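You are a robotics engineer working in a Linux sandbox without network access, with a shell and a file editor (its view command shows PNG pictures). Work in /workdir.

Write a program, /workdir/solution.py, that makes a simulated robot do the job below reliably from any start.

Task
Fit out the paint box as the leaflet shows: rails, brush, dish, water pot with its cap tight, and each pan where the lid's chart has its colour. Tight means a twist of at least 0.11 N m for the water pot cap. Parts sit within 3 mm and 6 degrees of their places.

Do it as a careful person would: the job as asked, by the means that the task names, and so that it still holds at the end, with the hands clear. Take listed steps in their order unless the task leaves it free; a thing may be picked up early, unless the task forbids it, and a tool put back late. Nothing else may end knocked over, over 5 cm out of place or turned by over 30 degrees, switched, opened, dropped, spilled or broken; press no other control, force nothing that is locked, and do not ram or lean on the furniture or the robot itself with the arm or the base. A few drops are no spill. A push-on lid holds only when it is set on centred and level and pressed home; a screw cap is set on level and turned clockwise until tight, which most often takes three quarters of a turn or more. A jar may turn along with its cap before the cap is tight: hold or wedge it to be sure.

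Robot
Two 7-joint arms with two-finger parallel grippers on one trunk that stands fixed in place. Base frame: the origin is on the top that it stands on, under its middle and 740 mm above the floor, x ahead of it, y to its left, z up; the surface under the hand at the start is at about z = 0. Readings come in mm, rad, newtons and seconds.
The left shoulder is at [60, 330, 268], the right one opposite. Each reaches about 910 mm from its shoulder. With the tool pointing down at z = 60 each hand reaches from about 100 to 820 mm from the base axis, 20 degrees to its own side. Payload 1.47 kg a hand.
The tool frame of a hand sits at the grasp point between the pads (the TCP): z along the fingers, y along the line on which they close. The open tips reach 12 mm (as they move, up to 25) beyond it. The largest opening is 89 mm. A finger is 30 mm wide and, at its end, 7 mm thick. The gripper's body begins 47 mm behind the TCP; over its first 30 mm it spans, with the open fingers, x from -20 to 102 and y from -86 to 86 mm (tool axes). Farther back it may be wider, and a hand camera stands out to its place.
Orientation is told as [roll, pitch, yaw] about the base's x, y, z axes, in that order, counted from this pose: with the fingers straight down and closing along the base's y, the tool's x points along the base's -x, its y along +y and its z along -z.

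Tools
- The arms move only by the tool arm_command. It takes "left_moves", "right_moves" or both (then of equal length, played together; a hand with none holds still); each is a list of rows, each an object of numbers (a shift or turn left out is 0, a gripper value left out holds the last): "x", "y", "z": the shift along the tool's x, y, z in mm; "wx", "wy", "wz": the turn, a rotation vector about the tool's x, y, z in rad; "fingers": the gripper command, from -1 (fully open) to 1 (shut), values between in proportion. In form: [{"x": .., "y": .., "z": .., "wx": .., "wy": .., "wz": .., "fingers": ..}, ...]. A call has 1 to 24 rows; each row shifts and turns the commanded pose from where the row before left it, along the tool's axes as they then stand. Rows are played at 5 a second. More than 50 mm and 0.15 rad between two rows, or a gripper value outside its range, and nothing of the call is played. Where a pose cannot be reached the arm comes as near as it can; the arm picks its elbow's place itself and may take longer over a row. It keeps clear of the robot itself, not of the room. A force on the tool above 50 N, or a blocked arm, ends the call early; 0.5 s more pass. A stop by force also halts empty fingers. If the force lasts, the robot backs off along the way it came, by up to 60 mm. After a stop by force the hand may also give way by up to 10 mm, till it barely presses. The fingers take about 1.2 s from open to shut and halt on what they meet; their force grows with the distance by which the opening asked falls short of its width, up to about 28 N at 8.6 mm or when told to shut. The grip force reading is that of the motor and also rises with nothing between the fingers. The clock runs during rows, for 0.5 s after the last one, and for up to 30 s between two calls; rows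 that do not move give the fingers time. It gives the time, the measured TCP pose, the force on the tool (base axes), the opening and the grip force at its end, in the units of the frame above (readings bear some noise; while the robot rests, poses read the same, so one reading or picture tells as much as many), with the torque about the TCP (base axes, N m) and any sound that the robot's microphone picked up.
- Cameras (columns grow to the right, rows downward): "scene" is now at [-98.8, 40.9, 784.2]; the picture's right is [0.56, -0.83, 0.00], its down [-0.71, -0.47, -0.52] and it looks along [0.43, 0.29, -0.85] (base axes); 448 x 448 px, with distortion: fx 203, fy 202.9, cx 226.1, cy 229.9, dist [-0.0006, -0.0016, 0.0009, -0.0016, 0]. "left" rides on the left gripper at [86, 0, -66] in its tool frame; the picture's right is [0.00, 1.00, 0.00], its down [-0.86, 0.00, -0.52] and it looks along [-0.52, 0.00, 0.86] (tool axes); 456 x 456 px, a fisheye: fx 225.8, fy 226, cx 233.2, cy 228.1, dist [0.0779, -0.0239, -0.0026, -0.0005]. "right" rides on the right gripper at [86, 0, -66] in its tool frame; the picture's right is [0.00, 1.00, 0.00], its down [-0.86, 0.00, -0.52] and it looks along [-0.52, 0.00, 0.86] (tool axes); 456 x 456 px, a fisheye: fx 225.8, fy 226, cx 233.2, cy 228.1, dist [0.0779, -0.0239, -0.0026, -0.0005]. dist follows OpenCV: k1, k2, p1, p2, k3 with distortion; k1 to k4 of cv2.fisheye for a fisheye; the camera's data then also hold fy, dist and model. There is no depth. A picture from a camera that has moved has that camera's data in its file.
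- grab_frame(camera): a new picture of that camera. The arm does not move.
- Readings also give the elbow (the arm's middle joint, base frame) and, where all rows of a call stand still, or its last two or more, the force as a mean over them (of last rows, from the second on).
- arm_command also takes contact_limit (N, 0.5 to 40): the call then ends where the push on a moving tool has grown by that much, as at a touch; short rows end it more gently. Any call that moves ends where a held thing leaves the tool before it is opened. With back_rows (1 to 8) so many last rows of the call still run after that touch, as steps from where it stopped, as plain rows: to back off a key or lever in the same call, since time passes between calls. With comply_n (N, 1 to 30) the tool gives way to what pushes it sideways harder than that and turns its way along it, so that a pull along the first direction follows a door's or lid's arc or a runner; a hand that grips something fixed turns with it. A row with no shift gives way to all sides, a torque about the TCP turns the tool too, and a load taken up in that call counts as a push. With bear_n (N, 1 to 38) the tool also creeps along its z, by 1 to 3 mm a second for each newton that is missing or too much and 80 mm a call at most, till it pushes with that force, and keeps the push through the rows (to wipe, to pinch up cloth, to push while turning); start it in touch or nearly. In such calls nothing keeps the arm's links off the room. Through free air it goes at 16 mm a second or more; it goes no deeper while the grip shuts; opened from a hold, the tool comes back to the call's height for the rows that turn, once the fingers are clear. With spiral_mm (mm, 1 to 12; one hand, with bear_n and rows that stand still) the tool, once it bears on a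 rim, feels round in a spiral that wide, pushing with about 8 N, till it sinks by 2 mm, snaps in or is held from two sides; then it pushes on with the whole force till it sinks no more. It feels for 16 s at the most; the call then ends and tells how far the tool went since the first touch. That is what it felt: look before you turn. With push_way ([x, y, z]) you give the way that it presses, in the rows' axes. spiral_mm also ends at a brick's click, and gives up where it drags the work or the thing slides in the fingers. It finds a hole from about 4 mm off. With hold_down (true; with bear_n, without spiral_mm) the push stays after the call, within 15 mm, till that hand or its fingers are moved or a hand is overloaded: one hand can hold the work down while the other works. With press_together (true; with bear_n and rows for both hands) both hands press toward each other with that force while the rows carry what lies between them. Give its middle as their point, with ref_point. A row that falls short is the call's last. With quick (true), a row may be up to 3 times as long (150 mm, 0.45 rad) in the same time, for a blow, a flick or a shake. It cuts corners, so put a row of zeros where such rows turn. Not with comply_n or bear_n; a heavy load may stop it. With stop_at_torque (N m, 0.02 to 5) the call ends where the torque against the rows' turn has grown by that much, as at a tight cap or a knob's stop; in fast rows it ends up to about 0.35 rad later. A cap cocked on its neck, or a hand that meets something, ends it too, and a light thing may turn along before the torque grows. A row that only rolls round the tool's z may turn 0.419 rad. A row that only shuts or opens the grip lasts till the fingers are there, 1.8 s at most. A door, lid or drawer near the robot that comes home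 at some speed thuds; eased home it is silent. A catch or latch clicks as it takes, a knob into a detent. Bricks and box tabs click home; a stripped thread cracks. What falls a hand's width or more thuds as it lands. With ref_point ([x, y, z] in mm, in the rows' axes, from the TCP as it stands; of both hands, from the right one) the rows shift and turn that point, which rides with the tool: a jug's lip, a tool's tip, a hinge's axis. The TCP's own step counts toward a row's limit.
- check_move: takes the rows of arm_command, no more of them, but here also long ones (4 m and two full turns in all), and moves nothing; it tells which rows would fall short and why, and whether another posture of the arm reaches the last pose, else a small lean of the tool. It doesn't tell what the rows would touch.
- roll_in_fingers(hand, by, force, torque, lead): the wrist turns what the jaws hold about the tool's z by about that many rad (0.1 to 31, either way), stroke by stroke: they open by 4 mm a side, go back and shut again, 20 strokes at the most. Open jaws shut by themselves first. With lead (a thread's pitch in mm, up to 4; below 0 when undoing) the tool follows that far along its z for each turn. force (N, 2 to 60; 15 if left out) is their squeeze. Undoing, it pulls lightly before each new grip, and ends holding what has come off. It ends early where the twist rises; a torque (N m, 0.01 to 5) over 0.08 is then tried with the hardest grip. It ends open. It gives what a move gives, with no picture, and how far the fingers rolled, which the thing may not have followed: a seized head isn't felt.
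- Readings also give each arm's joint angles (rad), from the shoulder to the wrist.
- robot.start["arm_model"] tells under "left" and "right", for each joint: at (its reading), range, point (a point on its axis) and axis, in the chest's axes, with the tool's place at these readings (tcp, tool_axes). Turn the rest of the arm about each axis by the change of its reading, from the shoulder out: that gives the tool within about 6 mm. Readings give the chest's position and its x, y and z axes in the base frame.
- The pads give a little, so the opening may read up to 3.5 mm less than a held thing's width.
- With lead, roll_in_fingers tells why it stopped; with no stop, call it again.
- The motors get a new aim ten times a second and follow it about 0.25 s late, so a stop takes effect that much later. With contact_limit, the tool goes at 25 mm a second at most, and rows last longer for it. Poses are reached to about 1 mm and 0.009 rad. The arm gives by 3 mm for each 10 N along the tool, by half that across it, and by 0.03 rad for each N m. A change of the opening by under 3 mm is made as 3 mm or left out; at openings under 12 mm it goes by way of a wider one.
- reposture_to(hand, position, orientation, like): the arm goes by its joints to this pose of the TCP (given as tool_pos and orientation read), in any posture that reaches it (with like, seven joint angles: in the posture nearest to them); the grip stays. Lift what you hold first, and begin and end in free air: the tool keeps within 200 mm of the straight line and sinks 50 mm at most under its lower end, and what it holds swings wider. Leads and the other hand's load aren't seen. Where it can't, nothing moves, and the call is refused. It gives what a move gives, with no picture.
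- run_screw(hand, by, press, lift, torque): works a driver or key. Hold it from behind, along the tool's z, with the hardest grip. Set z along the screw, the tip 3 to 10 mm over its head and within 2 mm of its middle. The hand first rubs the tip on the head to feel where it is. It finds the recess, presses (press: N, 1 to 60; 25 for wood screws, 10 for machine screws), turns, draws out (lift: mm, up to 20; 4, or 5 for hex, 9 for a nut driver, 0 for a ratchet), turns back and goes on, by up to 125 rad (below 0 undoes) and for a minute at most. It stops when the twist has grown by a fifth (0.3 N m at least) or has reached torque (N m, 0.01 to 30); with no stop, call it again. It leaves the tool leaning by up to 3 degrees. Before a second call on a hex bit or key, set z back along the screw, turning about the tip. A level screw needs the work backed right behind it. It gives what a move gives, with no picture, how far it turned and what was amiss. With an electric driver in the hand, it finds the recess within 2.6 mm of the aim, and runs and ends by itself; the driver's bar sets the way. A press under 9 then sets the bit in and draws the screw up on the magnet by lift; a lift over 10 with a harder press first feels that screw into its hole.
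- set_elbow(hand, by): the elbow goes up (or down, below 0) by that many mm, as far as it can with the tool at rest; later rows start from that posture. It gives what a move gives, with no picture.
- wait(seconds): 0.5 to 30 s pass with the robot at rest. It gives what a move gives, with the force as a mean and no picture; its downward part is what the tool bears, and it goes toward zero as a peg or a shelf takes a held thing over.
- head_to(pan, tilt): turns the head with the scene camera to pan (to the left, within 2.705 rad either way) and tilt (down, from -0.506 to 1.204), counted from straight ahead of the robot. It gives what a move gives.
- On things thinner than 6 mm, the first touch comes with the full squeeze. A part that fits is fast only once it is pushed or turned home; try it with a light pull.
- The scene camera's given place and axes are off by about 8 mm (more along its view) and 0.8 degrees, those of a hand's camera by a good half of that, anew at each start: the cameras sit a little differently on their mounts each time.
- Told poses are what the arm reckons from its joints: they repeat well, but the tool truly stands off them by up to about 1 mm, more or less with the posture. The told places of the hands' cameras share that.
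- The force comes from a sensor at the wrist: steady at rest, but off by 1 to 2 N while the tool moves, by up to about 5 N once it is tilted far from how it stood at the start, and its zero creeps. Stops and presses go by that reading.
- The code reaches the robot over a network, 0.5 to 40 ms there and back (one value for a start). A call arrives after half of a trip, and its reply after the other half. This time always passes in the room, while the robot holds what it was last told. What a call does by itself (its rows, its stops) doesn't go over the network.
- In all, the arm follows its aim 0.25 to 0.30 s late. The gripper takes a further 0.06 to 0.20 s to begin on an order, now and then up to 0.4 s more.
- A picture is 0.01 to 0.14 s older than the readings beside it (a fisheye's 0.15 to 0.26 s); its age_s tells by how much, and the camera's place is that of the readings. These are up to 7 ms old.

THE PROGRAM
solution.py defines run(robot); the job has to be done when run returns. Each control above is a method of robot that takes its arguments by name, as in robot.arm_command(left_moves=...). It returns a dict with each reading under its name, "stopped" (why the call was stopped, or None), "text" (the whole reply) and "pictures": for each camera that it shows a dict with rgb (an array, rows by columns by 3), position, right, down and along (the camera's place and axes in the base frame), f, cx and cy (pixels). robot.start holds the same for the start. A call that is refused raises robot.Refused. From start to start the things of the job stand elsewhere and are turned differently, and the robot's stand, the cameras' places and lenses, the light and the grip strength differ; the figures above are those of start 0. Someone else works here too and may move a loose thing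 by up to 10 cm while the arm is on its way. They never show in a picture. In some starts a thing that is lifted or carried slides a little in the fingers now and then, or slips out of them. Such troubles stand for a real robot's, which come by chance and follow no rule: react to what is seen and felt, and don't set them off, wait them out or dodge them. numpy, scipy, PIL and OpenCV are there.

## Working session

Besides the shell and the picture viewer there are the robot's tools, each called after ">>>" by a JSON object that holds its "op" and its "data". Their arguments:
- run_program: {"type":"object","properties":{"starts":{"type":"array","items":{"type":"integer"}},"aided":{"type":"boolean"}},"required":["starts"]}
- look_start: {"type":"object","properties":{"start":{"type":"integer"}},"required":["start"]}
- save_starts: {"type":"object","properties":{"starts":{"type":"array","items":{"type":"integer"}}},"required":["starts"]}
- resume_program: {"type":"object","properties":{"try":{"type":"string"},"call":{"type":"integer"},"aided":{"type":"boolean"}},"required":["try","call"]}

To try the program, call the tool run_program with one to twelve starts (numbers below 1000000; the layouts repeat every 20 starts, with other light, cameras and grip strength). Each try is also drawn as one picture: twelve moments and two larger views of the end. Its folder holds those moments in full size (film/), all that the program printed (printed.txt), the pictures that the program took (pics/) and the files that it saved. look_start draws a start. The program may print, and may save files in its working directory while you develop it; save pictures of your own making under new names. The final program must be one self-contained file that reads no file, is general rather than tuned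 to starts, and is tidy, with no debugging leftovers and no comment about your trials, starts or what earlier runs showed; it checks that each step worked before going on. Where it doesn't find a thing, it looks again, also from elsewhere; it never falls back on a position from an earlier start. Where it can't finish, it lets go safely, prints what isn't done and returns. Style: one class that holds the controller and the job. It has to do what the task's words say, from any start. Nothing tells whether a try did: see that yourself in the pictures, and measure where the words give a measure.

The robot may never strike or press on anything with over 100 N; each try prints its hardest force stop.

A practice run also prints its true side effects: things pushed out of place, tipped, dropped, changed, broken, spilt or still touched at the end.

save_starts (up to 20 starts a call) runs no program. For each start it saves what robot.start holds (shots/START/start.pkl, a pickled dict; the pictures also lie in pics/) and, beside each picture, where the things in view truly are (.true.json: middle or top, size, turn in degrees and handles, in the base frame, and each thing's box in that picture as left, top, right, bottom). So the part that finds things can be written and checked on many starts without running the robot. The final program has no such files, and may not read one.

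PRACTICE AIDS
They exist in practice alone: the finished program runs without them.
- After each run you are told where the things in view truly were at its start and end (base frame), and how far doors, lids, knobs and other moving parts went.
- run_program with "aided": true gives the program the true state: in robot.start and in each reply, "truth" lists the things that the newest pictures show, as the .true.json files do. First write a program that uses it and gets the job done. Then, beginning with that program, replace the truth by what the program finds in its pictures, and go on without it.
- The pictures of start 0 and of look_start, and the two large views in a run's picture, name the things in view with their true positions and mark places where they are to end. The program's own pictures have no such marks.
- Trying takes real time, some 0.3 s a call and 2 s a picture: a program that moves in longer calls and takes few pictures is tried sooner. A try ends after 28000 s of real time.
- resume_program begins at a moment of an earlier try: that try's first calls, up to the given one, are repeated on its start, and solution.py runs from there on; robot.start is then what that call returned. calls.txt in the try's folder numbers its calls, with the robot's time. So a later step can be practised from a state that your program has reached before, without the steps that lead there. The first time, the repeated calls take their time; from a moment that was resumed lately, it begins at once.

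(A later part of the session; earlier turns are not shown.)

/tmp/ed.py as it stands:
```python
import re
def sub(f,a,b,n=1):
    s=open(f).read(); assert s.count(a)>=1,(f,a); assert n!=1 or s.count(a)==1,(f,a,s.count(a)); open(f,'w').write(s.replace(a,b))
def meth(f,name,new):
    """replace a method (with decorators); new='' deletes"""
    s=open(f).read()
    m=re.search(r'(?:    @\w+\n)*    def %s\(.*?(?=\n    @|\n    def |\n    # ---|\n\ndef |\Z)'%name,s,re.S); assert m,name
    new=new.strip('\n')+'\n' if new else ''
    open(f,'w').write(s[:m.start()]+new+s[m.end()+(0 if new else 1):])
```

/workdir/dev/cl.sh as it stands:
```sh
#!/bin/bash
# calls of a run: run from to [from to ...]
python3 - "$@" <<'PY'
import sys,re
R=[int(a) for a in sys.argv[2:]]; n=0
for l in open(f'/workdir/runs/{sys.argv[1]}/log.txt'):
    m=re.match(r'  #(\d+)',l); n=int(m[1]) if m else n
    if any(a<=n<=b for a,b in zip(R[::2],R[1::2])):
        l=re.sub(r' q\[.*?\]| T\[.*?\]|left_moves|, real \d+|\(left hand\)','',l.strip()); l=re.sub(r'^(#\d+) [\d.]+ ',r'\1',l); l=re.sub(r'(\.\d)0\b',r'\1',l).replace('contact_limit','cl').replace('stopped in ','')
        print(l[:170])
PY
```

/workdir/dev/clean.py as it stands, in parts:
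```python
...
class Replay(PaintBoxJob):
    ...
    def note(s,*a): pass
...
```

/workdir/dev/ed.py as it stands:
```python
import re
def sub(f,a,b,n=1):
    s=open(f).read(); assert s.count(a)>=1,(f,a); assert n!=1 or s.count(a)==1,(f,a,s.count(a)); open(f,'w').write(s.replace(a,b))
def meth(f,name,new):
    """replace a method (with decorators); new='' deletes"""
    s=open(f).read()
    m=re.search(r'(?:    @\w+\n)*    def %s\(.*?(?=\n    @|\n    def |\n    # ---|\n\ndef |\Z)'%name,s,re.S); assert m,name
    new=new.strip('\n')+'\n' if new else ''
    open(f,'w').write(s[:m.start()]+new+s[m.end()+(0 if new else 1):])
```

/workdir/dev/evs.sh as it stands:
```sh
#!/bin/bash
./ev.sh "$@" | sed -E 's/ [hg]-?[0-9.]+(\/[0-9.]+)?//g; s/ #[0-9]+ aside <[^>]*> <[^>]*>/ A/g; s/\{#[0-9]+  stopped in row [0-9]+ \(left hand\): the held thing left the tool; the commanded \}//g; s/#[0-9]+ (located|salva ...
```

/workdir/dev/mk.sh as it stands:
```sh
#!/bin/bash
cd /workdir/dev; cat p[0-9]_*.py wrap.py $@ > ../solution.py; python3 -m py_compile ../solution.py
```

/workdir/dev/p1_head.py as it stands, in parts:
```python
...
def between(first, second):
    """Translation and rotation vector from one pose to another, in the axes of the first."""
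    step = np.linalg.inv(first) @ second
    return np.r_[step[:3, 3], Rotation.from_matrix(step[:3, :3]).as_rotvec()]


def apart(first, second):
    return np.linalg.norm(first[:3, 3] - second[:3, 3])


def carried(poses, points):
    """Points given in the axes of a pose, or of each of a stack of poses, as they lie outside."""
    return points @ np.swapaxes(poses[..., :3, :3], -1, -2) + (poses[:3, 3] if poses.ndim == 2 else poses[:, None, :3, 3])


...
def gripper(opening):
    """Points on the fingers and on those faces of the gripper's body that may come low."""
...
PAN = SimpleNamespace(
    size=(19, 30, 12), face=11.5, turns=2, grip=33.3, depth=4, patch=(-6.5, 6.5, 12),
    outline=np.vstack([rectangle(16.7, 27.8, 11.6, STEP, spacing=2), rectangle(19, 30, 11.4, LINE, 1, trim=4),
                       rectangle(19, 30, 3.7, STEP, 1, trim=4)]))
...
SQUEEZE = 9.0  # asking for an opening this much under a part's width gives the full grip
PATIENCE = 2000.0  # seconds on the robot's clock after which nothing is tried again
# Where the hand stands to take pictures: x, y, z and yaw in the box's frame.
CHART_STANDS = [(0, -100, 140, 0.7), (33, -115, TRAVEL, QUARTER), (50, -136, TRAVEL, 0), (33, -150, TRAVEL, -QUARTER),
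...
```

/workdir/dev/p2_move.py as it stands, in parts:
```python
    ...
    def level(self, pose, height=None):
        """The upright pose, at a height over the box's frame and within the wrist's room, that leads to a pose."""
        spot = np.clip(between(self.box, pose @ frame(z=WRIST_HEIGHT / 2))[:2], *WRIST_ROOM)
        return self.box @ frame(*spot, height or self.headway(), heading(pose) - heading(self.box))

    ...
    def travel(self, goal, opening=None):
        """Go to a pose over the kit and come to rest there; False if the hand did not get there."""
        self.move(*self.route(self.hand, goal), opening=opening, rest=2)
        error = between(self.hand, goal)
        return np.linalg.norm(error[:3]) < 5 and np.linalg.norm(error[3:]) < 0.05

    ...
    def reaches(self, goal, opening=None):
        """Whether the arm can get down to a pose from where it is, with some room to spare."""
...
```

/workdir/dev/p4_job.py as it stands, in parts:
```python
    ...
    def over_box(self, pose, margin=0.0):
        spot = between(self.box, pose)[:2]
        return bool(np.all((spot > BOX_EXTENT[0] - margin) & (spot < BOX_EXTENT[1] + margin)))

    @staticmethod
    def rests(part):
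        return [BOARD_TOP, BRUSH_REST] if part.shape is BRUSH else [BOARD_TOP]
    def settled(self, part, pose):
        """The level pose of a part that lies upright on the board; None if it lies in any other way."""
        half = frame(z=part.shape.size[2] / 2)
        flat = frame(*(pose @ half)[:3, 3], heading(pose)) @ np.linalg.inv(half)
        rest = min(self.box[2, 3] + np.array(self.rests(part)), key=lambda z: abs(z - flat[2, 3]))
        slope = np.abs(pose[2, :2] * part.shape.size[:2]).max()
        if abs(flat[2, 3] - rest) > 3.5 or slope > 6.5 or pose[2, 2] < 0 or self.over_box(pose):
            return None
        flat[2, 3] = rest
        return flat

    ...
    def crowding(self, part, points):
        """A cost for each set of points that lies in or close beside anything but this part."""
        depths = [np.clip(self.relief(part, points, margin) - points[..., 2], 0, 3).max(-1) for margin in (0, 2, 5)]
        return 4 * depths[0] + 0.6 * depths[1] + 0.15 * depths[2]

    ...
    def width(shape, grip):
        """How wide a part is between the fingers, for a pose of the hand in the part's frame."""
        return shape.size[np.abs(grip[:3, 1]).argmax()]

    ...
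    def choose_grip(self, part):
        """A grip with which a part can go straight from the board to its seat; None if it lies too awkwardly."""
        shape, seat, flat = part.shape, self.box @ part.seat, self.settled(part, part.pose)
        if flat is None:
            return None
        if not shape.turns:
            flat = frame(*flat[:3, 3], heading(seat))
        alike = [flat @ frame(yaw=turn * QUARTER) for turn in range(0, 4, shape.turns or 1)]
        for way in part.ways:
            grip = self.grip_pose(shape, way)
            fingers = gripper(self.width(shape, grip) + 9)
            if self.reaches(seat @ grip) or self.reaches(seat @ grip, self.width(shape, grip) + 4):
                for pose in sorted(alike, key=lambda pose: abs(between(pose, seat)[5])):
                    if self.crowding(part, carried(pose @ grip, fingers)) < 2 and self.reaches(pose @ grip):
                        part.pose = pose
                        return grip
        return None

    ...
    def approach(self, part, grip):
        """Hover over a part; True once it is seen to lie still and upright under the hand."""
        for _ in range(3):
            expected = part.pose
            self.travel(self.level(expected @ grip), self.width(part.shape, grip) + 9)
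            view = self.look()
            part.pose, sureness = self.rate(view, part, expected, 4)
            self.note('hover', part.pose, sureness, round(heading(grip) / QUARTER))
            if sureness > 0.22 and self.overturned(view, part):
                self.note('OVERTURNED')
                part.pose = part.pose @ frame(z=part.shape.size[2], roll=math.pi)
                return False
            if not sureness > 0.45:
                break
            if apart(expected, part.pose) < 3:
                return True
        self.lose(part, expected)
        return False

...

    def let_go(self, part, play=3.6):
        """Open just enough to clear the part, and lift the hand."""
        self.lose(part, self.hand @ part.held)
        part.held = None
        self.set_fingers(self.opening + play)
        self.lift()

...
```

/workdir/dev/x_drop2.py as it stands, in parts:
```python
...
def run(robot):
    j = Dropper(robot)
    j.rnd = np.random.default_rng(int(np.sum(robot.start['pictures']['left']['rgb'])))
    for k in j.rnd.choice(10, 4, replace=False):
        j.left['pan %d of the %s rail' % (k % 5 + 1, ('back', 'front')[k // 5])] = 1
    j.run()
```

```bash
cd /workdir/dev; cat > /tmp/a.py <<'EOF'
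from ed import *
f='p4_job.py'
sub(f,'''        """The level pose of a part that lies upright on the board; None if it lies in any other way."""
''','''        """The level pose of a part that lies upright on the board or in a slot; None if it lies in any other way."""
        for other in self.parts:
            if other.shape is part.shape is PAN and other.base.seated and apart(self.box @ other.seat, pose) < 3.5:
                return self.box @ other.seat if pose[2, 2] > 0.98 else None
''')
sub(f,'''    @staticmethod
    def lose(part, pose):''','''    def gape(self, part, grip):
        """How far the fingers open to go round a part; in a slot there is little room for that."""
        return self.width(part.shape, grip) + (PLAY if self.over_box(part.pose) else 9)

    @staticmethod
    def lose(part, pose):''')
sub(f,'''        """A grip with which a part can go straight from the board to its seat; None if it lies too awkwardly."""''',
'''        """A grip with which a part can go straight to its seat; None if it lies too awkwardly."""''')
sub(f,'''            fingers = gripper(self.width(shape, grip) + 9)
            if self.reaches(seat @ grip) or self.reaches(seat @ grip, self.width(shape, grip) + 4):
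                for pose in sorted(alike, key=lambda pose: abs(between(pose, seat)[5])):
                    if self.crowding(part, carried(pose @ grip, fingers)) < 2 and self.reaches(pose @ grip):
''','''            fingers = gripper(self.gape(part, grip))
            if self.reaches(seat @ grip) or self.reaches(seat @ grip, self.width(shape, grip) + 4):
                for pose in sorted(alike, key=lambda pose: abs(between(pose, seat)[5])):
                    clear = self.over_box(pose) or self.crowding(part, carried(pose @ grip, fingers)) < 2
                    if clear and self.reaches(pose @ grip):
''')
sub(f,"self.travel(self.level(expected @ grip), self.width(part.shape, grip) + 9)","self.travel(self.level(expected @ grip), self.gape(part, grip))")
sub(f,"def let_go(self, part, play=3.6):","def let_go(self, part, play=PLAY):")
sub('p1_head.py',"PATIENCE = 2000.0","PLAY = 3.6  # opening by this much frees a part even where there is little room\nPATIENCE = 2000.0")
EOF
python3 - < /tmp/a.py
cat > x_slot.py <<'EOF'


class Slotter(Dev):
    def put(self, part, shown):
        to = self.left.pop(part.name, None)
        if to is None:
            return super().put(part, shown)
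        pans = [p for p in self.parts if p.shape is PAN]
        own, part.seat = part.seat, pans[to].seat
        ok = super().put(part, shown)
        part.seat = own
        self.note('DROP', self.hand @ part.held)
        self.let_go(part)
        return False


def run(robot):
    j = Slotter(robot)
    r = np.random.default_rng(int(np.sum(robot.start['pictures']['left']['rgb'])))
    j.left = {}
    for n, k in enumerate(r.choice([0, 1, 2, 3, 4, 6, 7, 8, 9], 4, replace=False)):
        j.left['pan %d of the %s rail' % (k % 5 + 1, ('back', 'front')[k // 5])] = k if n < 2 else r.choice([a for a in range(k, 10) if a != 5])
    if r.random() < .5:
        j.left['pan 1 of the front rail'] = 5
    j.run()
EOF
./mk.sh x_slot.py
```

```text
(no output)
```

>>> {"op": "run_program", "data": {"starts": [67,70,71,72], "aided": true}}

```text
start 67: the program crashed; ended at 1235 s after 787 calls; force stops 0; side effects: pan teal is still touched; picture: runs/038_start67/film.png
truly, at the start (base frame, mm): pan rail middle [328.0, 630.0, 16.0], turned -90.0 degrees; pan rail middle [328.0, 150.0, 16.0], turned -90.0 degrees; yellow paint pan middle [255.0, 590.0, 15.0], turned -90.0 degrees; orange paint pan middle [190.0, 100.0, 15.0], turned -90.0 degrees; red paint pan middle [190.0, 620.0, 15.0], turned -90.0 degrees; pink paint pan middle [255.0, 130.0, 15.0], turned -90.0 degrees; purple paint pan middle [190.0, 220.0, 15.0], turned -90.0 degrees; blue paint pan middle [255.0, 650.0, 15.0], turned -90.0 degrees; teal paint pan middle [190.0, 160.0, 15.0], turned -90.0 degrees; green paint pan middle [190.0, 560.0, 15.0], turned -90.0 degrees; brown paint pan middle [255.0, 190.0, 15.0], turned -90.0 degrees; black paint pan middle [190.0, 680.0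, 15.0], turned -90.0 degrees; red travel brush middle [400.0, 630.0, 23.0], turned -90.0 degrees; square mixing dish middle [405.0, 75.0, 17.0], turned -90.0 degrees; square water pot middle [405.0, 200.0, 24.0], turned -90.0 degrees; water pot cap middle [405.0, 140.0, 14.0], turned -90.0 degrees
truly, at the end (base frame, mm): pan rail middle [259.0, 424.0, 20.0], turned -90.0 degrees; pan rail middle [199.0, 424.0, 20.0], turned -90.0 degrees; yellow paint pan middle [259.0, 478.0, 29.0], turned -90.0 degrees; orange paint pan middle [199.0, 452.0, 29.0], turned -90.0 degrees; red paint pan middle [259.0, 424.0, 29.0], turned -90.0 degrees; blue paint pan middle [255.0, 650.0, 15.0], turned -90.0 degrees; teal paint pan middle [322.0, 608.0, 15.0], turned -80.0 degrees; green paint pan middle [199.0, 424.0, 29.0], turned -91.0 degrees; red travel brush middle [229.0, 424.0, 33.0], turned -90.0 degrees; square mixing dish middle [405.0, 75.0, 17.0], turned -90.0 degrees; square water pot middle [405.0, 200.0, 24.0], turned -90.0 degrees; water pot cap middle [405.0, 140.0, 14.0], turned -90.0 degrees; paint kit board middle [300.0, 390.0, 11.0], turned -90.0 degrees; paint box lid middle [368.0, 390.0, 21.0], turned to 180.0 degrees (shut 0.0, open 180.0); paint box middle [229.0, 390.0, 22.0], turned -90.0 degrees; yellow t-shirt middle [387.0, -160.0, 22.0], its own corners (two of the hem, then the upper outer ends) [[337.0, -184.0, 3.0], [391.0, -154.0, 2.0], [419.0, -222.0, 1.0], [343.0, -45.0, 1.0]], the middle of its top edge [432.0, -125.0, 2.0], 22% lying open
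truly, parts that move: paint box lid turns from 0 (shut) to 180 (open) degrees: 180 at the start, 180 to 180 on the way, 180 at the end
dev time limit

start 70: the program crashed; ended at 1172 s after 762 calls; force stops 0; side effects: none; picture: runs/038_start70/film.png
truly, at the start (base frame, mm): pan rail middle [328.0, 630.0, 16.0], turned -90.0 degrees; pan rail middle [328.0, 150.0, 16.0], turned -90.0 degrees; yellow paint pan middle [255.0, 590.0, 15.0], turned -90.0 degrees; orange paint pan middle [190.0, 100.0, 15.0], turned -90.0 degrees; red paint pan middle [190.0, 620.0, 15.0], turned -90.0 degrees; pink paint pan middle [255.0, 130.0, 15.0], turned -90.0 degrees; purple paint pan middle [190.0, 220.0, 15.0], turned -90.0 degrees; blue paint pan middle [255.0, 650.0, 15.0], turned -90.0 degrees; teal paint pan middle [190.0, 160.0, 15.0], turned -90.0 degrees; green paint pan middle [190.0, 560.0, 15.0], turned -90.0 degrees; brown paint pan middle [255.0, 190.0, 15.0], turned -90.0 degrees; black paint pan middle [190.0, 680.0, 15.0], turned -90.0 degrees; red travel brush middle [400.0, 630.0, 23.0], turned -90.0 degrees; square mixing dish middle [405.0, 75.0, 17.0], turned -90.0 degrees; square water pot middle [405.0, 200.0, 24.0], turned -90.0 degrees; water pot cap middle [405.0, 140.0, 14.0], turned -90.0 degrees
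truly, at the end (base frame, mm): pan rail middle [259.0, 425.0, 20.0], turned -90.0 degrees; pan rail middle [199.0, 425.0, 20.0], turned -90.0 degrees; yellow paint pan middle [259.0, 479.0, 29.0], turned -90.0 degrees; orange paint pan middle [259.0, 452.0, 29.0], turned -90.0 degrees; red paint pan middle [259.0, 425.0, 29.0], turned -90.0 degrees; pink paint pan middle [259.0, 398.0, 29.0], turned -90.0 degrees; purple paint pan middle [259.0, 371.0, 29.0], turned -90.0 degrees; blue paint pan middle [255.0, 650.0, 15.0], turned -90.0 degrees; teal paint pan middle [199.0, 452.0, 29.0], turned -91.0 degrees; green paint pan middle [199.0, 425.0, 29.0], turned -90.0 degrees; brown paint pan middle [199.0, 398.0, 29.0], turned -90.0 degrees; black paint pan middle [199.0, 371.0, 29.0], turned -90.0 degrees; red travel brush middle [229.0, 422.0, 33.0], turned -91.0 degrees; square mixing dish middle [405.0, 75.0, 17.0], turned -90.0 degrees; square water pot middle [405.0, 200.0, 24.0], turned -90.0 degrees; water pot cap middle [405.0, 140.0, 14.0], turned -90.0 degrees
dev time limit

start 71: the program crashed; ended at 1212 s after 785 calls; force stops 0; side effects: none; picture: runs/038_start71/film.png
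truly, at the start (base frame, mm): pan rail middle [328.0, 630.0, 16.0], turned -90.0 degrees; pan rail middle [328.0, 150.0, 16.0], turned -90.0 degrees; yellow paint pan middle [255.0, 590.0, 15.0], turned -90.0 degrees; orange paint pan middle [190.0, 100.0, 15.0], turned -90.0 degrees; red paint pan middle [190.0, 620.0, 15.0], turned -90.0 degrees; pink paint pan middle [255.0, 130.0, 15.0], turned -90.0 degrees; purple paint pan middle [190.0, 220.0, 15.0], turned -90.0 degrees; blue paint pan middle [255.0, 650.0, 15.0], turned -90.0 degrees; teal paint pan middle [190.0, 160.0, 15.0], turned -90.0 degrees; green paint pan middle [190.0, 560.0, 15.0], turned -90.0 degrees; brown paint pan middle [255.0, 190.0, 15.0], turned -90.0 degrees; black paint pan middle [190.0, 680.0, 15.0], turned -90.0 degrees; red travel brush middle [400.0, 630.0, 23.0], turned -90.0 degrees; square mixing dish middle [405.0, 75.0, 17.0], turned -90.0 degrees; square water pot middle [405.0, 200.0, 24.0], turned -90.0 degrees; water pot cap middle [405.0, 140.0, 14.0], turned -90.0 degrees
truly, at the end (base frame, mm): pan rail middle [259.0, 424.0, 20.0], turned -90.0 degrees; pan rail middle [199.0, 425.0, 20.0], turned -90.0 degrees; yellow paint pan middle [259.0, 478.0, 29.0], turned -90.0 degrees; orange paint pan middle [259.0, 452.0, 29.0], turned -90.0 degrees; red paint pan middle [259.0, 424.0, 29.0], turned -90.0 degrees; pink paint pan middle [259.0, 397.0, 29.0], turned -90.0 degrees; purple paint pan middle [259.0, 371.0, 29.0], turned -90.0 degrees; blue paint pan middle [199.0, 479.0, 29.0], turned -90.0 degrees; teal paint pan middle [199.0, 452.0, 29.0], turned -90.0 degrees; green paint pan middle [198.0, 425.0, 29.0], turned -90.0 degrees; brown paint pan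 middle [199.0, 398.0, 29.0], turned -91.0 degrees; black paint pan middle [198.0, 371.0, 29.0], turned -90.0 degrees; red travel brush middle [229.0, 423.0, 33.0], turned -91.0 degrees; square mixing dish middle [200.0, 317.0, 21.0], turned -90.0 degrees; square water pot middle [258.0, 317.0, 28.0], turned -90.0 degrees; water pot cap middle [405.0, 140.0, 14.0], turned -90.0 degrees
truly, parts that move: paint box lid turns from 0 (shut) to 180 (open) degrees: 180 at the start, 180 to 180 on the way, 180 at the end
dev time limit

start 72: the program crashed; ended at 1203 s after 793 calls; force stops 0; side effects: pan teal is still touched; picture: runs/038_start72/film.png
truly, at the start (base frame, mm): pan rail middle [328.0, 630.0, 16.0], turned -90.0 degrees; pan rail middle [328.0, 150.0, 16.0], turned -90.0 degrees; yellow paint pan middle [255.0, 590.0, 15.0], turned -90.0 degrees; orange paint pan middle [190.0, 100.0, 15.0], turned -90.0 degrees; red paint pan middle [190.0, 620.0, 15.0], turned -90.0 degrees; pink paint pan middle [255.0, 130.0, 15.0], turned -90.0 degrees; purple paint pan middle [190.0, 220.0, 15.0], turned -90.0 degrees; blue paint pan middle [255.0, 650.0, 15.0], turned -90.0 degrees; teal paint pan middle [190.0, 160.0, 15.0], turned -90.0 degrees; green paint pan middle [190.0, 560.0, 15.0], turned -90.0 degrees; brown paint pan middle [255.0, 190.0, 15.0], turned -90.0 degrees; black paint pan middle [190.0, 680.0, 15.0], turned -90.0 degrees; red travel brush middle [400.0, 630.0, 23.0], turned -90.0 degrees; square mixing dish middle [405.0, 75.0, 17.0], turned -90.0 degrees; square water pot middle [405.0, 200.0, 24.0], turned -90.0 degrees; water pot cap middle [405.0, 140.0, 14.0], turned -90.0 degrees
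truly, at the end (base frame, mm): pan rail middle [259.0, 425.0, 20.0], turned -90.0 degrees; pan rail middle [198.0, 425.0, 20.0], turned -90.0 degrees; yellow paint pan middle [260.0, 479.0, 29.0], turned -90.0 degrees; orange paint pan middle [260.0, 452.0, 29.0], turned -90.0 degrees; red paint pan middle [259.0, 425.0, 29.0], turned -90.0 degrees; pink paint pan middle [259.0, 398.0, 29.0], turned -90.0 degrees; purple paint pan middle [259.0, 371.0, 29.0], turned -90.0 degrees; blue paint pan middle [255.0, 650.0, 15.0], turned -90.0 degrees; teal paint pan middle [200.0, 451.0, 40.0], turned -90.0 degrees; green paint pan middle [198.0, 452.0, 28.0], turned -90.0 degrees; brown paint pan middle [198.0, 398.0, 29.0], turned -90.0 degrees; black paint pan middle [198.0, 370.0, 29.0], turned -90.0 degrees; red travel brush middle [228.0, 423.0, 33.0], turned -91.0 degrees; square mixing dish middle [405.0, 75.0, 17.0], turned -90.0 degrees; square water pot middle [405.0, 200.0, 24.0], turned -90.0 degrees; water pot cap middle [405.0, 140.0, 14.0], turned -90.0 degrees
dev time limit
```

```bash
cd /workdir/dev; ./ev.sh 038 | sed -E 's/#[0-9]+ aside <[^>]*> <[^>]*>/A/g; s/dragged <[^>]*> \[[^]]*\] <[^>]*>/drag/g; s/(salvage [0-9.]+) <[^>]*> <[^>]*>/\1/g; s/located/L/g' | cut -c1-750
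```

```text
## 038_start67 787 calls; F (11, 209) hover>0.63 held>0.47 felt<11.6 sits>0.62,<2.3 final(1)>0.00,<0.0
   #92 pan 1 backR: h0.98 g-0.5/1.00 g-0.0/0.94 f(0.0,-0.6,-0.8) #108 DROP <258 370 22 90> #123 L 0.48 <258 370 22 -89 t2> h0.97 g-0.5/0.94 g0.0/0.73 f(0.3,-0.6,0.0) s(0.6,-0.4)0.81
   #163 pan 3 backR: h1.00 g-0.4/0.92 g-0.2/0.91 f(-0.2,-0.4,-0.3) #179 DROP <258 477 22 90> #193 L 0.41 <258 477 22 -89 t2> h0.98 g0.0/0.78 g-0.7/1.00 f(0.3,0.3,-0.1) s(0.8,0.3)0.93
   #213 pan 4 backR: h0.91 g0.1/0.94 g0.0/0.47 #225 SLID #225 DROP <196 450 50 90> #239 L 0.42 <198 449 23 92 t8> h0.68 #246 MISSED #260 L 0.40 <199 449 23 90 t8> h0.83 #267 MISSED #281 L 0.40 <199 449 23 90 t7> h0.85 #288 MISSED #302 L 0.39 <199 449 23 91 t8> h0.89 #309 MISSED #323 L 0.40 <199 449 23 91 t8> h0.87 #330 MISSED #344 L 0.39 <200 449 23 -89 t6> h0.83 #351 MISSED #365 L 0.42 <199 449 23 90 t9> h0.77 #372 MISSED #386 L 0.40 <199 450 23 90 t3> h0.88 #393 MISSED #407 L 0.40 <199 449 23 90 t8> h0.90 #414 MISSED #428 L 0.41 <199 449 23 90 t8> h0.90 #435 MISSED #449 L 0.40 <200 448 24 90 t10> h0.85 #456 MISSED #470 L 0.40 <199 449 23 89 t8> h0.87 #477 MISSED #491 L 0.41 <199 449 23 90 t8> h0.85 #498 MISSED #512 L 0.39 <199 449 23 92 t
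   #542 pan 5 backR: h0.73 g0.2/0.88 g-0.7/0.61 f(0.6,0.0,-0.6) #558 DROP <259 478 22 89> #572 L 0.40 <258 478 22 -89> h0.63 g-0.6/0.75 g0.5/0.79 f(-0.1,-0.3,0.0) s(0.1,-0.8)0.62
   #592 pan 1 frontR: h0.98 g-0.1/0.94 {#602  stopped in row 6 (left hand): the held thing left the tool; the commanded } #602 MISSED #617 L 0.55 <191 682 8 -90 t2> h0.98 g-0.3/0.98 {#630  stopped in row 12 (left hand): the held thing left the tool; the commanded} #630 LOST <210 442 51 89> #631 TROUBLE matmul: Input operand 1 does not have enough dimensions (has 0, gufunc c
   #672 pan 4 frontR: h0.98 g-0.7/1.00 g-0.4/0.92 f(-0.1,-0.3,11.1) {#693  stopped in row 10 (left hand): the held thing left the tool; the commanded} A #710 L 0.42 <329 629 9 -90 t3> h0.99 g0.3/0.82 g-0.6/0.78 f(-0.2,0.2,11.5) A s(0.8,0.2)0.97 s(0.7,0.6)0.80 s(0.2,-0.9)0.76 s(0.6,0.7)0.80 s(-1.1,-1.8)0.66 s(0.4,-1.6)0.79 s(-0.0,-0.5)0.70 h0.97 g0.5/0.88 g-0.3/0.88 f(0.6,-0.3,11.6) {#758  stopped in row 8 (left hand): the held thing left the tool; the commanded } #758 LOST <291 578 51 89> s(0.9,0.0)0.97 s(0.8,0.4)0.78 s(0.3,-1.0)0.71 s(0.6,0.7)0.80 s(-1.1,-2.0)0.78 s(0.5,-0.8)0.86 s(0.1,-0.5)0.69 #779 L 0.45 <322 608 9 -79 t2> h0.99
## 038_start70 762 calls; F (11, 160) hover>0.72 held>0.54 felt<1.2 sits>0.60,<1.1 final(1)>0.00,<0.0
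   #52 frontR: h0.85 g0.1/0.91 g-3.2/0.54 #64 SLID A h0.96 h0.98 g0.0/0.93 g-0.0/0.92 f(-0.2,0.3,-0.2) s(-0.0,-0.4)0.97
   #113 pan 1 backR: h0.95 g0.0/0.95 g-0.0/0.89 f(0.4,-0.6,-0.8) #129 DROP <258 369 22 90> #144 L 0.51 <259 369 23 -89 t7> h0.95 g-0.4/0.97 g0.0/0.95 f(-0.2,-1.2,-0.3) s(0.0,-0.8)0.95
   #245 pan 1 frontR: h0.96 g0.2/0.98 g-0.4/0.84 f(-0.1,-0.5,-0.7) #261 DROP <198 369 22 89> #276 L 0.49 <198 369 23 91 t8> h0.84 g-0.6/0.84 g-0.1/0.95 f(-0.2,0.2,0.9) s(1.0,-0.4)0.91
   #300 pan 2 frontR: h0.87 g-0.6/0.88 g0.0/0.81 f(0.8,-0.3,1.1) #316 DROP <197 397 23 90> #330 L 0.39 <197 397 23 92 t3> h0.82 #337 MISSED #351 L 0.40 <197 397 23 91 t3> h0.92 #358 MISSED #372 L 0.40 <198 397 23 92 t3> h0.89 #379 MISSED #393 L 0.40 <198 397 23 -87 t4> h0.82 #400 MISSED #414 L 0.40 <198 396 24 93 t6> h0.72 #421 MISSED #435 L 0.38 <198 397 23 91 t1> h0.83 #442 MISSED #456 L 0.41 <198 397 23 91 t2> h0.83 #463 MISSED #477 L 0.38 <198 397 23 90 t1> h0.86 #484 MISSED #498 L 0.38 <198 397 23 89 t2> h0.87 #505 MISSED #519 L 0.37 <198 398 22 91> h0.80 #526 MISSED #540 L 0.39 <199 396 23 -88 t6> h0.82 #547 MISSED #561 L 0.39 <198 397 23 90 t4> h0.89 #568 MISSED #582 L 0.37 <198 397 23 92 t3> h0.87 #589 MISSED #603 L 0.39 <199 397 23
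   #633 pan 3 frontR: h0.98 g0.7/0.94 g-0.1/0.69 f(0.6,-0.5,-0.7) #649 DROP <199 424 22 89> #664 L 0.44 <199 423 23 91 t6> h0.93 #671 MISSED #685 L 0.46 <200 423 23 90 t8> h0.96 g-1.2/0.83 g-0.5/0.94 f(0.1,0.1,0.1) s(0.7,-0.4)0.87
   #705 pan 4 frontR: h0.94 g-0.4/0.86 g-0.2/0.67 f(0.3,-0.0,-0.6) #722 DROP <199 478 22 90> #737 L 0.47 <199 479 22 90> h0.83 g-0.2/0.72 g-0.2/0.92 f(-0.4,-0.1,1.2) s(-0.2,-0.3)0.92
## 038_start71 785 calls; F (11, 733) hover>0.79 held>0.56 felt<1.4 sits>0.68,<1.1 final(1)>0.00,<0.0
   #92 pan 1 backR: h0.94 g-0.2/1.00 g0.0/0.95 f(0.3,0.3,-0.8) #108 DROP <258 369 22 89> #123 L 0.48 <257 369 22 90> h0.95 g0.6/0.75 g-0.2/0.75 f(0.6,-0.5,-0.4) s(0.4,-0.0)0.95
   #183 pan 4 backR: h0.99 g-0.2/0.86 g0.0/0.84 f(0.2,-1.4,-0.6) #200 DROP <258 477 22 89> #214 L 0.42 <258 477 23 90 t1> h0.97 g0.6/0.72 g-0.5/0.92 f(0.5,-0.9,0.0) s(0.6,-0.3)0.99
   #258 pan 1 frontR: h0.99 g0.4/0.98 g-0.1/0.98 f(0.8,-0.3,-0.6) #274 DROP <197 370 22 90> #289 L 0.50 <197 370 23 92 t4> h0.92 g0.2/1.00 g-0.1/1.00 f(0.5,-0.5,-0.1) s(0.7,-0.3)0.93
   #311 pan 2 frontR: h0.84 g-0.5/0.97 g0.0/0.97 f(0.7,-0.0,-0.4) #327 DROP <197 424 22 90> #341 L 0.42 <197 424 23 91 t3> h0.89 g0.0/0.87 g-0.2/1.00 f(0.4,-0.8,1.4) s(0.4,-0.5)0.81
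   #381 pan 4 frontR: h0.95 g0.2/0.83 g-0.0/0.89 f(0.1,0.1,-0.2) #398 DROP <197 451 22 89> #412 L 0.48 <197 450 23 91 t3> h0.87 #419 MISSED #433 L 0.45 <197 450 23 91 t4> h0.94 #440 MISSED #454 L 0.44 <198 449 23 91 t5> h0.79 #461 MISSED #475 L 0.44 <197 450 23 90 t4> h0.90 #482 MISSED #496 L 0.45 <198 449 23 90 t6> h0.83 #503 MISSED #517 L 0.44 <197 450 23 -89> h0.92 #524 MISSED #538 L 0.47 <198 450 23 -88 t2> h0.94 #545 MISSED #559 L 0.46 <197 450 23 89> h0.93 #566 MISSED #580 L 0.45 <197 449 23 91 t6> h0.97 #587 MISSED #601 L 0.46 <197 450 23 90 t2> h0.93 g-1.6/0.97 #610 MISSED #624 L 0.44 <198 449 23 92 t6> h0.97 #631 MISSED #645 L 0.45 <197 450 23 91 t1> h0.85 #652 MISSED #666 L 0.44 <198 449 23 91 t8> h0.97 #673 MISSED #687 L 0.44 <19
## 038_start72 793 calls; F (12, 214) hover>0.75 held>0.59 felt<11.3 sits>0.52,<1.6 final(1)>0.00,<0.0
   #114 pan 2 backR: h0.82 g-0.8/0.84 g0.5/0.59 f(1.0,-0.4,-0.7) #131 DROP <259 478 22 89> #145 L 0.47 <259 478 22 -89> h0.82 g0.8/0.73 g-0.9/0.71 f(0.3,0.5,1.2) s(1.6,0.4)0.79
   #165 pan 3 backR: h1.00 g-0.1/0.98 g-0.4/0.77 f(0.3,-0.6,0.5) #183 DROP <259 424 23 90> #198 L 0.47 <259 423 23 -89 t6> h0.97 g-0.2/0.94 g0.0/0.98 f(0.3,-0.5,-0.1) s(0.5,-0.8)0.99
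   #258 pan 1 frontR: h0.99 g-0.3/1.00 g-0.3/0.98 f(0.5,0.2,-0.9) #274 DROP <198 370 22 90> #289 L 0.50 <198 369 24 92 t7> h0.88 g0.2/1.00 g-0.5/1.00 f(-0.0,-0.5,-0.1) s(-0.1,-0.8)0.76
   #331 pan 3 frontR: h0.98 g0.1/0.95 g-0.6/0.86 f(0.3,0.1,1.5) #347 DROP <198 451 24 89> #362 L 0.48 <199 450 23 91 t6> h0.91 g-0.9/1.00 #371 MISSED #385 L 0.49 <198 450 24 90 t8> h0.89 #392 MISSED #406 L 0.46 <198 450 24 -88 t8> h0.94 #413 MISSED #427 L 0.43 <197 449 24 92 t7> h0.90 #434 MISSED #448 L 0.47 <198 450 23 91 t6> h0.93 #455 MISSED #469 L 0.48 <198 450 23 91 t7> h0.92 #476 MISSED #490 L 0.48 <198 450 24 90 t7> h0.93 #497 MISSED #511 L 0.48 <197 449 24 -89 t9> h0.82 #518 MISSED #532 L 0.45 <198 450 23 90 t7> h0.94 #539 MISSED #553 L 0.47 <198 450 24 89 t6> h0.91 #560 MISSED #574 L 0.45 <198 450 23 90 t4> h0.95 #581 MISSED #595 L 0.44 <198 450 24 90 t8> h0.96 #602 MISSED #616 L 0.45 <199 450 24 91 t8> h0.86 #623 MISSED #637 L 0.4
   #667 pan 4 frontR: h0.97 g-0.3/0.89 g0.1/0.86 f(1.0,0.5,11.3) A h0.97 g0.3/0.98 g-0.1/0.98 f(0.2,-0.1,10.9) A s(0.6,0.7)0.88 s(0.6,0.8)1.00 s(-0.2,-0.1)0.67 s(0.8,0.6)0.92 s(0.9,-0.0)0.95 s(-0.1,0.8)0.60 s(0.8,0.6)0.92 s(-0.9,0.7)0.74 h0.96 g-0.0/0.85 g0.0/0.89 f(0.6,0.3,11.1) A s(0.9,0.6)0.90 s(0.8,0.7)1.00 s(0.4,0.4)0.65 s(0.9,-0.0)0.88 s(1.1,-0.1)0.95 s(0.2,0.7)0.74 s(1.1,0.7)0.90 s(-0.7,0.7)0.73 h0.98 g0.2/0.97 g0.1/0.91 f(0.1,0.1,10.7) A s(0.5,0.4)0.90 s(0.4,0.6)1.00 s(-0.4,-0.5)0.69 s(0.4,-0.7)0.95 s(0.7,-0.6)0.96 s(-0.3,0.7)0.56 s(0.5,0.7)0.84 s(-1.1,0.3)0.79 h0.98 g-0.1/1.00 g0.2/0.85
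```

```bash
cd /workdir/dev; ./cl.sh 038_start70 308 318 331 340 355 359 668 672; echo; ./cl.sh 038_start71 416 420 606 611; echo; ./cl.sh 038_start67 220 227 243 247; echo;  ./cl.sh 038_start72 366 372 389 393
```

```text
#308 =1 [255.6 189.8 41.9] [-0.0 0.01 1.56] F[-0.3 0.2 0.5] op30.1
#309 look [brown paint pan [0.45 -0.34 -26.9] [256.0 190.0 15.0] -91.0 0]
held <0.1 0.0 -33.1 -0.0> -0.6 0.88
#310 =6 [255.8 190.9 84.9] [0.0 0.0 1.56] F[-0.5 0.4 0.1] op30.1
#311 =9 [196.3 396.0 85.1] [0.0 -0.0 1.57] F[-0.3 0.3 0.3] op30.1
#312 look [brown paint pan [-0.06 -0.78 -27.1] [197.0 396.0 58.0] -90.0 1]
box <227.4 390.6 13.5 89.9> 0.03 1.0
held <0.2 0.0 -33.1 -0.0> 0.06 0.81
#313 =3 [197.8 396.5 67.8] [-0.0 -0.0 1.57] F[-0.2 0.0 -0.2] op30.1
#314 =7 cl=3 [197.5 397.5 58.2] [0.0 0.0 1.57] F[-0.9 0.0 1.6] op30.1 row 7 : touch
#315 =2 bear_n=4 [197.5 397.6 58.0] [0.0 0.0 1.57] F[-1.5 0.1 3.1] op30.1
#316 =2 bear_n=7 [197.7 397.6 57.0] [0.0 0.0 1.57] F[-2.1 -0.4 5.8] op30.1
felt (0.8 -0.3 1.1 | -0.0 0.1 0.2)
DROP <197.7 397.7 23.9 90.1>
#317 =1 [197.6 397.7 58.6] [0.0 0.0 1.57] F[-0.6 0.7 1.1] op33.9
#318 =5 [197.8 397.5 82.6] [0.0 0.0 1.57] F[-0.4 0.1 0.0] op33.9
#331 =6 [298.9 330.6 109.9] [-0.0 -0.01 1.57] F[0.0 0.1 0.4] op89.0
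#332 check 'every row is in reach'
#333 check 'every row is in reach'
#334 =6 [197.5 396.7 84.5] [-0.0 0.01 1.57] F[-0.2 0.4 0.1] op33.3
#335 look [brown paint pan [1.69 -0.38 -55.49] [198.0 398.0 29.0] -90.0 0]
hover <198.2 397.5 22.8 90.0> 0.82 0
#336 =1 [199.0 396.8 80.3] [0.0 0.0 1.58] F[-0.3 0.5 0.4] op33.3
#337 =5 cl=4 [198.2 397.6 58.4] [0.0 0.0 1.57] F[-0.1 -0.2 1.9] op33.3 row 5 : touch
MISSED
#338 =1 [197.7 398.5 58.5] [0.0 0.0 1.57] F[-1.3 0.5 0.9] op37.1
#339 =5 [197.9 398.0 84.4] [0.0 -0.0 1.57] F[0.0 0.7 0.2] op37.1
#340 =4 [300.2 329.2 109.9] [0.0 -0.0 1.57] F[-0.2 0.7 0.8] op37.1
#355 =6 [198.2 398.0 84.8] [-0.0 0.0 1.56] F[-0.1 0.3 0.5] op33.9
#356 look [brown paint pan [0.11 0.31 -55.8] [198.0 398.0 29.0] -90.0 0]
hover <198.2 397.5 22.8 89.7> 0.92 0
#357 =1 [198.2 396.8 80.7] [0.0 0.0 1.57] F[-0.5 0.6 0.7] op33.9
#358 =5 cl=4 [198.0 397.3 58.6] [0.0 0.0 1.57] F[-0.7 0.4 1.5] op33.6 row 5 : touch
MISSED
#359 =1 [197.8 397.2 58.7] [0.0 0.0 1.57] F[-1.7 0.3 1.1] op36.5
#668 =7 [199.1 424.9 84.1] [-0.0 0.0 1.57] F[-0.2 0.5 0.0] op33.6
#669 look [green paint pan [0.1 0.27 -55.1] [199.0 425.0 29.0] -90.0 0]
hover <199.6 424.4 22.8 90.7> 0.93 0
#670 =1 [199.6 423.8 80.0] [0.01 0.0 1.58] F[-0.3 0.8 -0.1] op33.6
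#671 =5 cl=4 [199.7 424.2 59.1] [-0.0 0.0 1.58] F[-0.3 0.5 0.0] op33.6 row 5 : touch
MISSED
#672 =1 [199.3 424.1 59.1] [-0.0 0.0 1.58] F[-1.8 0.8 0.4] op37.8

#416 =7 [197.9 450.0 84.6] [0.0 0.0 1.57] F[0.6 -0.5 0.5] op33.5
#417 look [teal paint pan [1.0 -0.22 -55.6] [198.0 451.0 29.0] -90.0 0]
hover <198.1 451.0 23.0 90.4> 0.87 0
#418 =1 [198.0 451.3 81.3] [0.0 0.0 1.57] F[0.5 -0.7 0.7] op33.5
#419 =6 cl=4 [198.5 451.4 58.9] [0.0 0.0 1.57] F[0.7 -0.4 1.2] op34.1 row 6 : touch
MISSED
#420 =1 [198.5 451.3 58.8] [0.0 -0.0 1.57] F[0.5 -0.4 0.3] op37.5
#606 look [teal paint pan [-0.44 1.01 -56.0] [198.0 451.0 29.0] -90.0 0]
hover <197.9 450.2 23.0 90.0> 0.93 0
#607 =1 [198.4 450.5 80.2] [-0.0 0.0 1.57] F[0.4 -0.8 0.1] op33.2
#608 =5 cl=4 [198.0 449.1 58.1] [-0.0 0.0 1.57] F[-0.5 -1.0 2.3] op33.2 row 5 : touch
#609 =1 [198.2 450.3 59.5] [0.01 0.0 1.57] F[1.6 -1.0 3.7] op21.1
#610 look [teal paint pan [0.76 0.04 -31.5] [198.0 451.0 28.0] -90.0 0]
held <-0.5 0.0 -35.1 -0.0> -1.61 0.97
MISSED
#611 =1 [197.7 450.1 59.6] [0.0 0.0 1.57] F[0.1 -0.2 3.5] op23.9

#220 =5 cl=4 [190.8 99.7 42.4] [-0.0 0.01 1.58] F[0.1 0.1 -0.1] op39.2
#221 =1 [190.7 99.8 42.3] [-0.0 0.01 1.58] F[0.1 0.1 0.2] op30.0
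#222 look [orange paint pan [0.39 -0.25 -27.3] [191.0 100.0 15.0] -89.0 0]
held <0.6 0.0 -33.6 -0.0> 0.19 0.94
#223 =6 [190.5 99.9 84.3] [-0.0 -0.01 1.58] F[0.0 -0.1 -0.5] op30.0
#224 =16 [196.7 450.1 83.8] [0.0 0.0 1.58] F[0.0 0.0 -0.5] op30.0
#225 look [orange paint pan [-0.05 -0.3 -26.8] [197.0 450.0 57.0] -90.0 0]
box <227.9 390.9 13.4 89.9> 0.01 1.0
held <0.7 0.0 -33.6 -0.0> 0.05 0.47
SLID
DROP <196.7 450.7 50.2 90.4>
#226 =1 [196.8 450.0 83.8] [0.0 0.0 1.57] F[0.2 0.1 -0.2] op33.3
#227 =5 [300.2 329.7 110.1] [0.0 0.0 1.57] F[-0.1 0.2 -0.4] op33.3
#243 =7 [198.2 449.5 83.6] [0.0 0.01 1.57] F[0.1 0.1 -0.2] op33.3
#244 look [orange paint pan [1.77 -0.01 -54.59] [198.0 451.0 29.0] -90.0 0]
hover <199.4 451.2 22.8 89.4> 0.68 0
#245 =1 [200.0 452.4 80.6] [-0.01 0.0 1.57] F[0.0 -0.2 -0.1] op33.3
#246 =5 cl=4 [199.5 451.1 58.7] [-0.0 0.0 1.56] F[-0.8 0.1 1.2] op33.3 row 5 : touch
MISSED
#247 =1 [199.3 451.1 58.7] [-0.0 0.0 1.56] F[-1.5 -0.1 0.1] op36.7

#366 =7 [198.6 450.6 84.9] [-0.0 0.0 1.57] F[0.4 0.1 0.2] op33.6
#367 look [green paint pan [1.45 0.66 -55.9] [198.0 452.0 29.0] -89.0 0]
hover <198.9 451.6 23.1 89.9> 0.91 0
#368 =1 [200.1 451.7 80.1] [-0.0 0.0 1.57] F[0.2 -0.1 0.2] op33.6
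#369 =5 cl=4 [198.7 452.4 58.4] [-0.0 0.0 1.57] F[-0.7 -0.4 1.9] op33.6 row 5 : touch
#370 =1 [198.7 451.9 59.6] [0.0 -0.0 1.57] F[0.9 0.3 3.8] op20.9
#371 look [green paint pan [-0.03 1.57 -31.61] [197.0 452.0 28.0] -90.0 0]
held <-1.7 0.0 -35.3 -0.0> -0.92 1.0
MISSED
#372 =1 [199.0 452.0 59.4] [0.01 -0.0 1.57] F[0.3 0.2 3.2] op24.9
#389 =7 [199.5 450.6 84.6] [0.01 0.0 1.56] F[0.4 0.2 0.1] op33.6
#390 look [green paint pan [1.55 2.23 -55.61] [197.0 452.0 29.0] -90.0 0]
hover <197.8 451.4 23.1 89.6> 0.89 0
#391 =1 [197.5 452.4 80.6] [0.0 -0.0 1.56] F[0.4 0.0 0.2] op33.6
#392 =5 cl=4 [198.4 451.4 58.6] [-0.01 0.0 1.56] F[-0.2 -0.3 1.3] op33.1 row 5 : touch
MISSED
#393 =1 [198.4 451.4 58.7] [-0.01 0.0 1.56] F[-0.3 0.0 0.7] op36.5
```

```bash
cd /workdir/dev; diff bak5/p4_job.py p4_job.py | head -70; diff bak5/p1_head.py p1_head.py; diff bak5/p2_move.py p2_move.py; diff bak5/p3_see.py p3_see.py; cat off.py; ls ../runs/038_start72 | tr '\n' ' ' | cut -c1-1500
```

```text
108c108,111
<         """The level pose of a part that lies upright on the board; None if it lies in any other way."""
---
>         """The level pose of a part that lies upright on the board or in a slot; None if it lies in any other way."""
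>         for other in self.parts:
>             if other.shape is part.shape is PAN and other.base.seated and apart(self.box @ other.seat, pose) < 3.5:
>                 return self.box @ other.seat if pose[2, 2] > 0.98 else None
276a280,283
>     def gape(self, part, grip):
>         """How far the fingers open to go round a part; in a slot there is little room for that."""
>         return self.width(part.shape, grip) + (PLAY if self.over_box(part.pose) else 9)
> 
282c289
<         """A grip with which a part can go straight from the board to its seat; None if it lies too awkwardly."""
---
>         """A grip with which a part can go straight to its seat; None if it lies too awkwardly."""
291c298
<             fingers = gripper(self.width(shape, grip) + 9)
---
>             fingers = gripper(self.gape(part, grip))
294c301,302
<                     if self.crowding(part, carried(pose @ grip, fingers)) < 2 and self.reaches(pose @ grip):
---
>                     clear = self.over_box(pose) or self.crowding(part, carried(pose @ grip, fingers)) < 2
>                     if clear and self.reaches(pose @ grip):
309c317
<             self.travel(self.level(expected @ grip), self.width(part.shape, grip) + 9)
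---
>             self.travel(self.level(expected @ grip), self.gape(part, grip))
339c347
<     def let_go(self, part, play=3.6):
---
>     def let_go(self, part, play=PLAY):
200a201
> PLAY = 3.6  # opening by this much frees a part even where there is little room
import sys,glob,pickle,time; sys.path.insert(0,'/workdir/dev')
from geo import load,sheet,zoom,gam,save
exec(''.join(open(f).read() for f in sorted(glob.glob('/workdir/dev/p[0-9]_*.py'))))
np.set_printoptions(precision=2,suppress=True,linewidth=200)
def V(run,n):
    p=load(run,n)
    if not isinstance(p,dict) or 'rgb' not in p:
        p=SimpleNamespace(**p); p.image=p.image.astype(np.float32); return p
    cam=np.eye(4); cam[:3]=np.column_stack([p['right'],p['down'],p['along'],p['position']])
    t=np.eye(4); t[:3,:3]=Rotation.from_euler('xyz',p['st']['left_orientation']).as_matrix(); t[:3,3]=p['st']['left_tool_pos']
    return SimpleNamespace(image=p['rgb'].astype(np.float32),camera=cam,tool=t@HAND_DOWN,opening=p['st']['left_opening'],dist=p['dist'],centre=np.array([p['cx'],p['cy']]),focal=np.array([p['f'],p['fy']]),truth=p['truth'])
def J():
    j=PaintBoxJob.__new__(PaintBoxJob); j.camera_fix=np.zeros(10); j.white=np.full(3,220.); j.parts=[]; return j
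def S(p): return np.r_[p[:3,3],np.degrees(heading(p))]
def draw(j,v,items,c=None,r=60,k=4):
    im=zoom(gam(v.image,.6),k).copy()
    for o,p in items:
        t=j.trace(v,o,p); m=j.misses(v,t)
        for u,e in zip(t.pixels,m): cv2.circle(im,tuple(int(a) for a in np.rint((u+.5)*k-.5)),1,(0,255,0) if abs(e)<.8 else (255,0,0),-1)
    if c is None: return im
    u=np.clip(j.project(v,np.array(c,float)),r,455-r).astype(int)*k
    return im[u[1]-r*k:u[1]+r*k,u[0]-r*k:u[0]+r*k]
PS={'yellow':(255,590),'orange':(190,100),'red':(190,620),'pink':(255,130),'purple':(190,220),'blue':(255,650),'teal':(190,160),'green':(190,560),'brown':(255,190),'black':(190,680)}
TR={n:(PAN,p) for n,p in PS.items()}; TR.update(rail630=(RAIL,(328,630)),rail150=(RAIL,(328,150)),brush=(BRUSH,(400,630)),dish=(DISH,(405,75)),water=(POT,(405,200)),cap=(CAP,(405,140)))
NAMES=[['purple','pink','red','orange','yellow'],['black','brown','green','teal','blue']]
def z0(n): return 17.2 if n=='brush' else 9.
SEAT={NAMES[r][k]:frame(33.5+SLOTS[k],RAIL_SEATS[r][1],10) for r in range(2) for k in range(5)}
SEAT.update(rail630=frame(*RAIL_SEATS[0]),rail150=frame(*RAIL_SEATS[1]),brush=frame(*BRUSH_SEAT),dish=frame(*DISH_SEAT),water=frame(*POT_SEAT),cap=frame(*POT_SEAT,21))
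ORDER=['rail630','rail150','brush']+NAMES[0]+NAMES[1]+['dish','water','cap']
import re,os
def W(run,n):
    """view + job restored from a dev run"""
    p=pickle.load(open(f'/workdir/runs/{run}/v{n}.pkl','rb')); v=SimpleNamespace(**p); v.image=v.image.astype(np.float32)
    j=PaintBoxJob.__new__(PaintBoxJob); s=p['state']; vars(j).update(s)
    j.parts=[SimpleNamespace(**dict(q,shape=globals()[q['shape']])) for q in s['parts']]
    j.note=lambda *a:None; j.random=np.random.default_rng(0); vars(j).setdefault('cleared',[])
    for q in j.parts: vars(q).setdefault('misses',[]); vars(q).setdefault('last',None)
    h=v.tool@HAND_DOWN
    j.reading={'left_tool_pos':h[:3,3],'left_orientation':Rotation.from_matrix(h[:3,:3]).as_euler('xyz'),'left_opening':v.opening}
    return j,v
def events(run):
    """(part name, tag, picture number) from a log"""
    out=[];part=None;n=None
    for l in open(f'/workdir/runs/{run}/log.txt'):
        m=re.match(r'\s+#(\d+) look',l)
        if m: n=int(m[1])
        elif l.startswith('====='): part=re.split(r' <| None',l[6:])[0]
        elif not l.startswith(' '): out.append((part,l.split()[0],n))
    return out
def pics(run): return sorted(int(re.search(r'v(\d+)',f.split('/')[-1])[1]) for f in glob.glob(f'/workdir/runs/{run}/v*.pkl'))
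def crop(j,v,c,r=32,k=4):
    u=np.clip(j.project(v,np.array(c,float)),r,455-r).astype(int)
    return cv2.resize(gam(v.image,.7)[u[1]-r:u[1]+r,u[0]-r:u[0]+r],None,fx=k,fy=k,interpolation=cv2.INTER_CUBIC)
class Refused(Exception): pass
calls.txt film film.png log.txt pics printed.txt solution.py v103.pkl v106.pkl v11.pkl v114.pkl v120.pkl v124.pkl v127.pkl v13.pkl v136.pkl v139.pkl v141.pkl v143.pkl v145.pkl v15.pkl v150.pkl v154.pkl v157.pkl v165.pkl v17.pkl v170.pkl v174.pkl v177.pkl v189.pkl v19.pkl v192.pkl v194.pkl v196.pkl v198.pkl v203.pkl v207.pkl v210.pkl v218.pkl v223.pkl v227.pkl v230.pkl v238.pkl v243.pkl v247.pkl v25.pkl v250.pkl v258.pkl v263.pkl v267.pkl v27.pkl v270.pkl v280.pkl v283.pkl v285.pkl v287.pkl v289.pkl v29.pkl v296.pkl v300.pkl v303.pkl v31.pkl v311.pkl v316.pkl v320.pkl v323.pkl v331.pkl v336.pkl v340.pkl v343.pkl v353.pkl v356.pkl v358.pkl v360.pkl v362.pkl v367.pkl v37.pkl v371.pkl v376.pkl v379.pkl v381.pkl v383.pkl v385.pkl v390.pkl v397.pkl v400.pkl v402.pkl v404.pkl v406.pkl v41.pkl v411.pkl v418.pkl v421.pkl v423.pkl v425.pkl v427.pkl v432.pkl v439.pkl v44.pkl v442.pkl v444.pkl v446.pkl v448.pkl v453.pkl v460.pkl v463.pkl v465.pkl v467.pkl v469.pkl v474.pkl v481.pkl v484.pkl v486.pkl v488.pkl v490.pkl v495.pkl v502.pkl v505.pkl v507.pkl v509.pkl v511.pkl v516.pkl v523.pkl v526.pkl v528.pkl v530.pkl v532.pkl v537.pkl v54.pkl v544.pkl v547.pkl v549.pkl v551.pkl v553.pkl v558.pkl v565.pkl v568.pkl v570.pkl v572.pkl v574.pkl v579.pkl v586.pkl v589.pkl v59.pkl v591.pkl v593.pkl v595.pkl v600.pkl v607.pkl v610.pkl v612.pkl v614.pkl v616.pkl v621.pkl v628.pkl v63.pkl v631.pkl v633.pkl v635.pkl v637.pkl v642.pkl v649.pkl v652.pkl v654.pkl v656.pkl v658.pkl v66.pkl v663.pkl v672.p
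```

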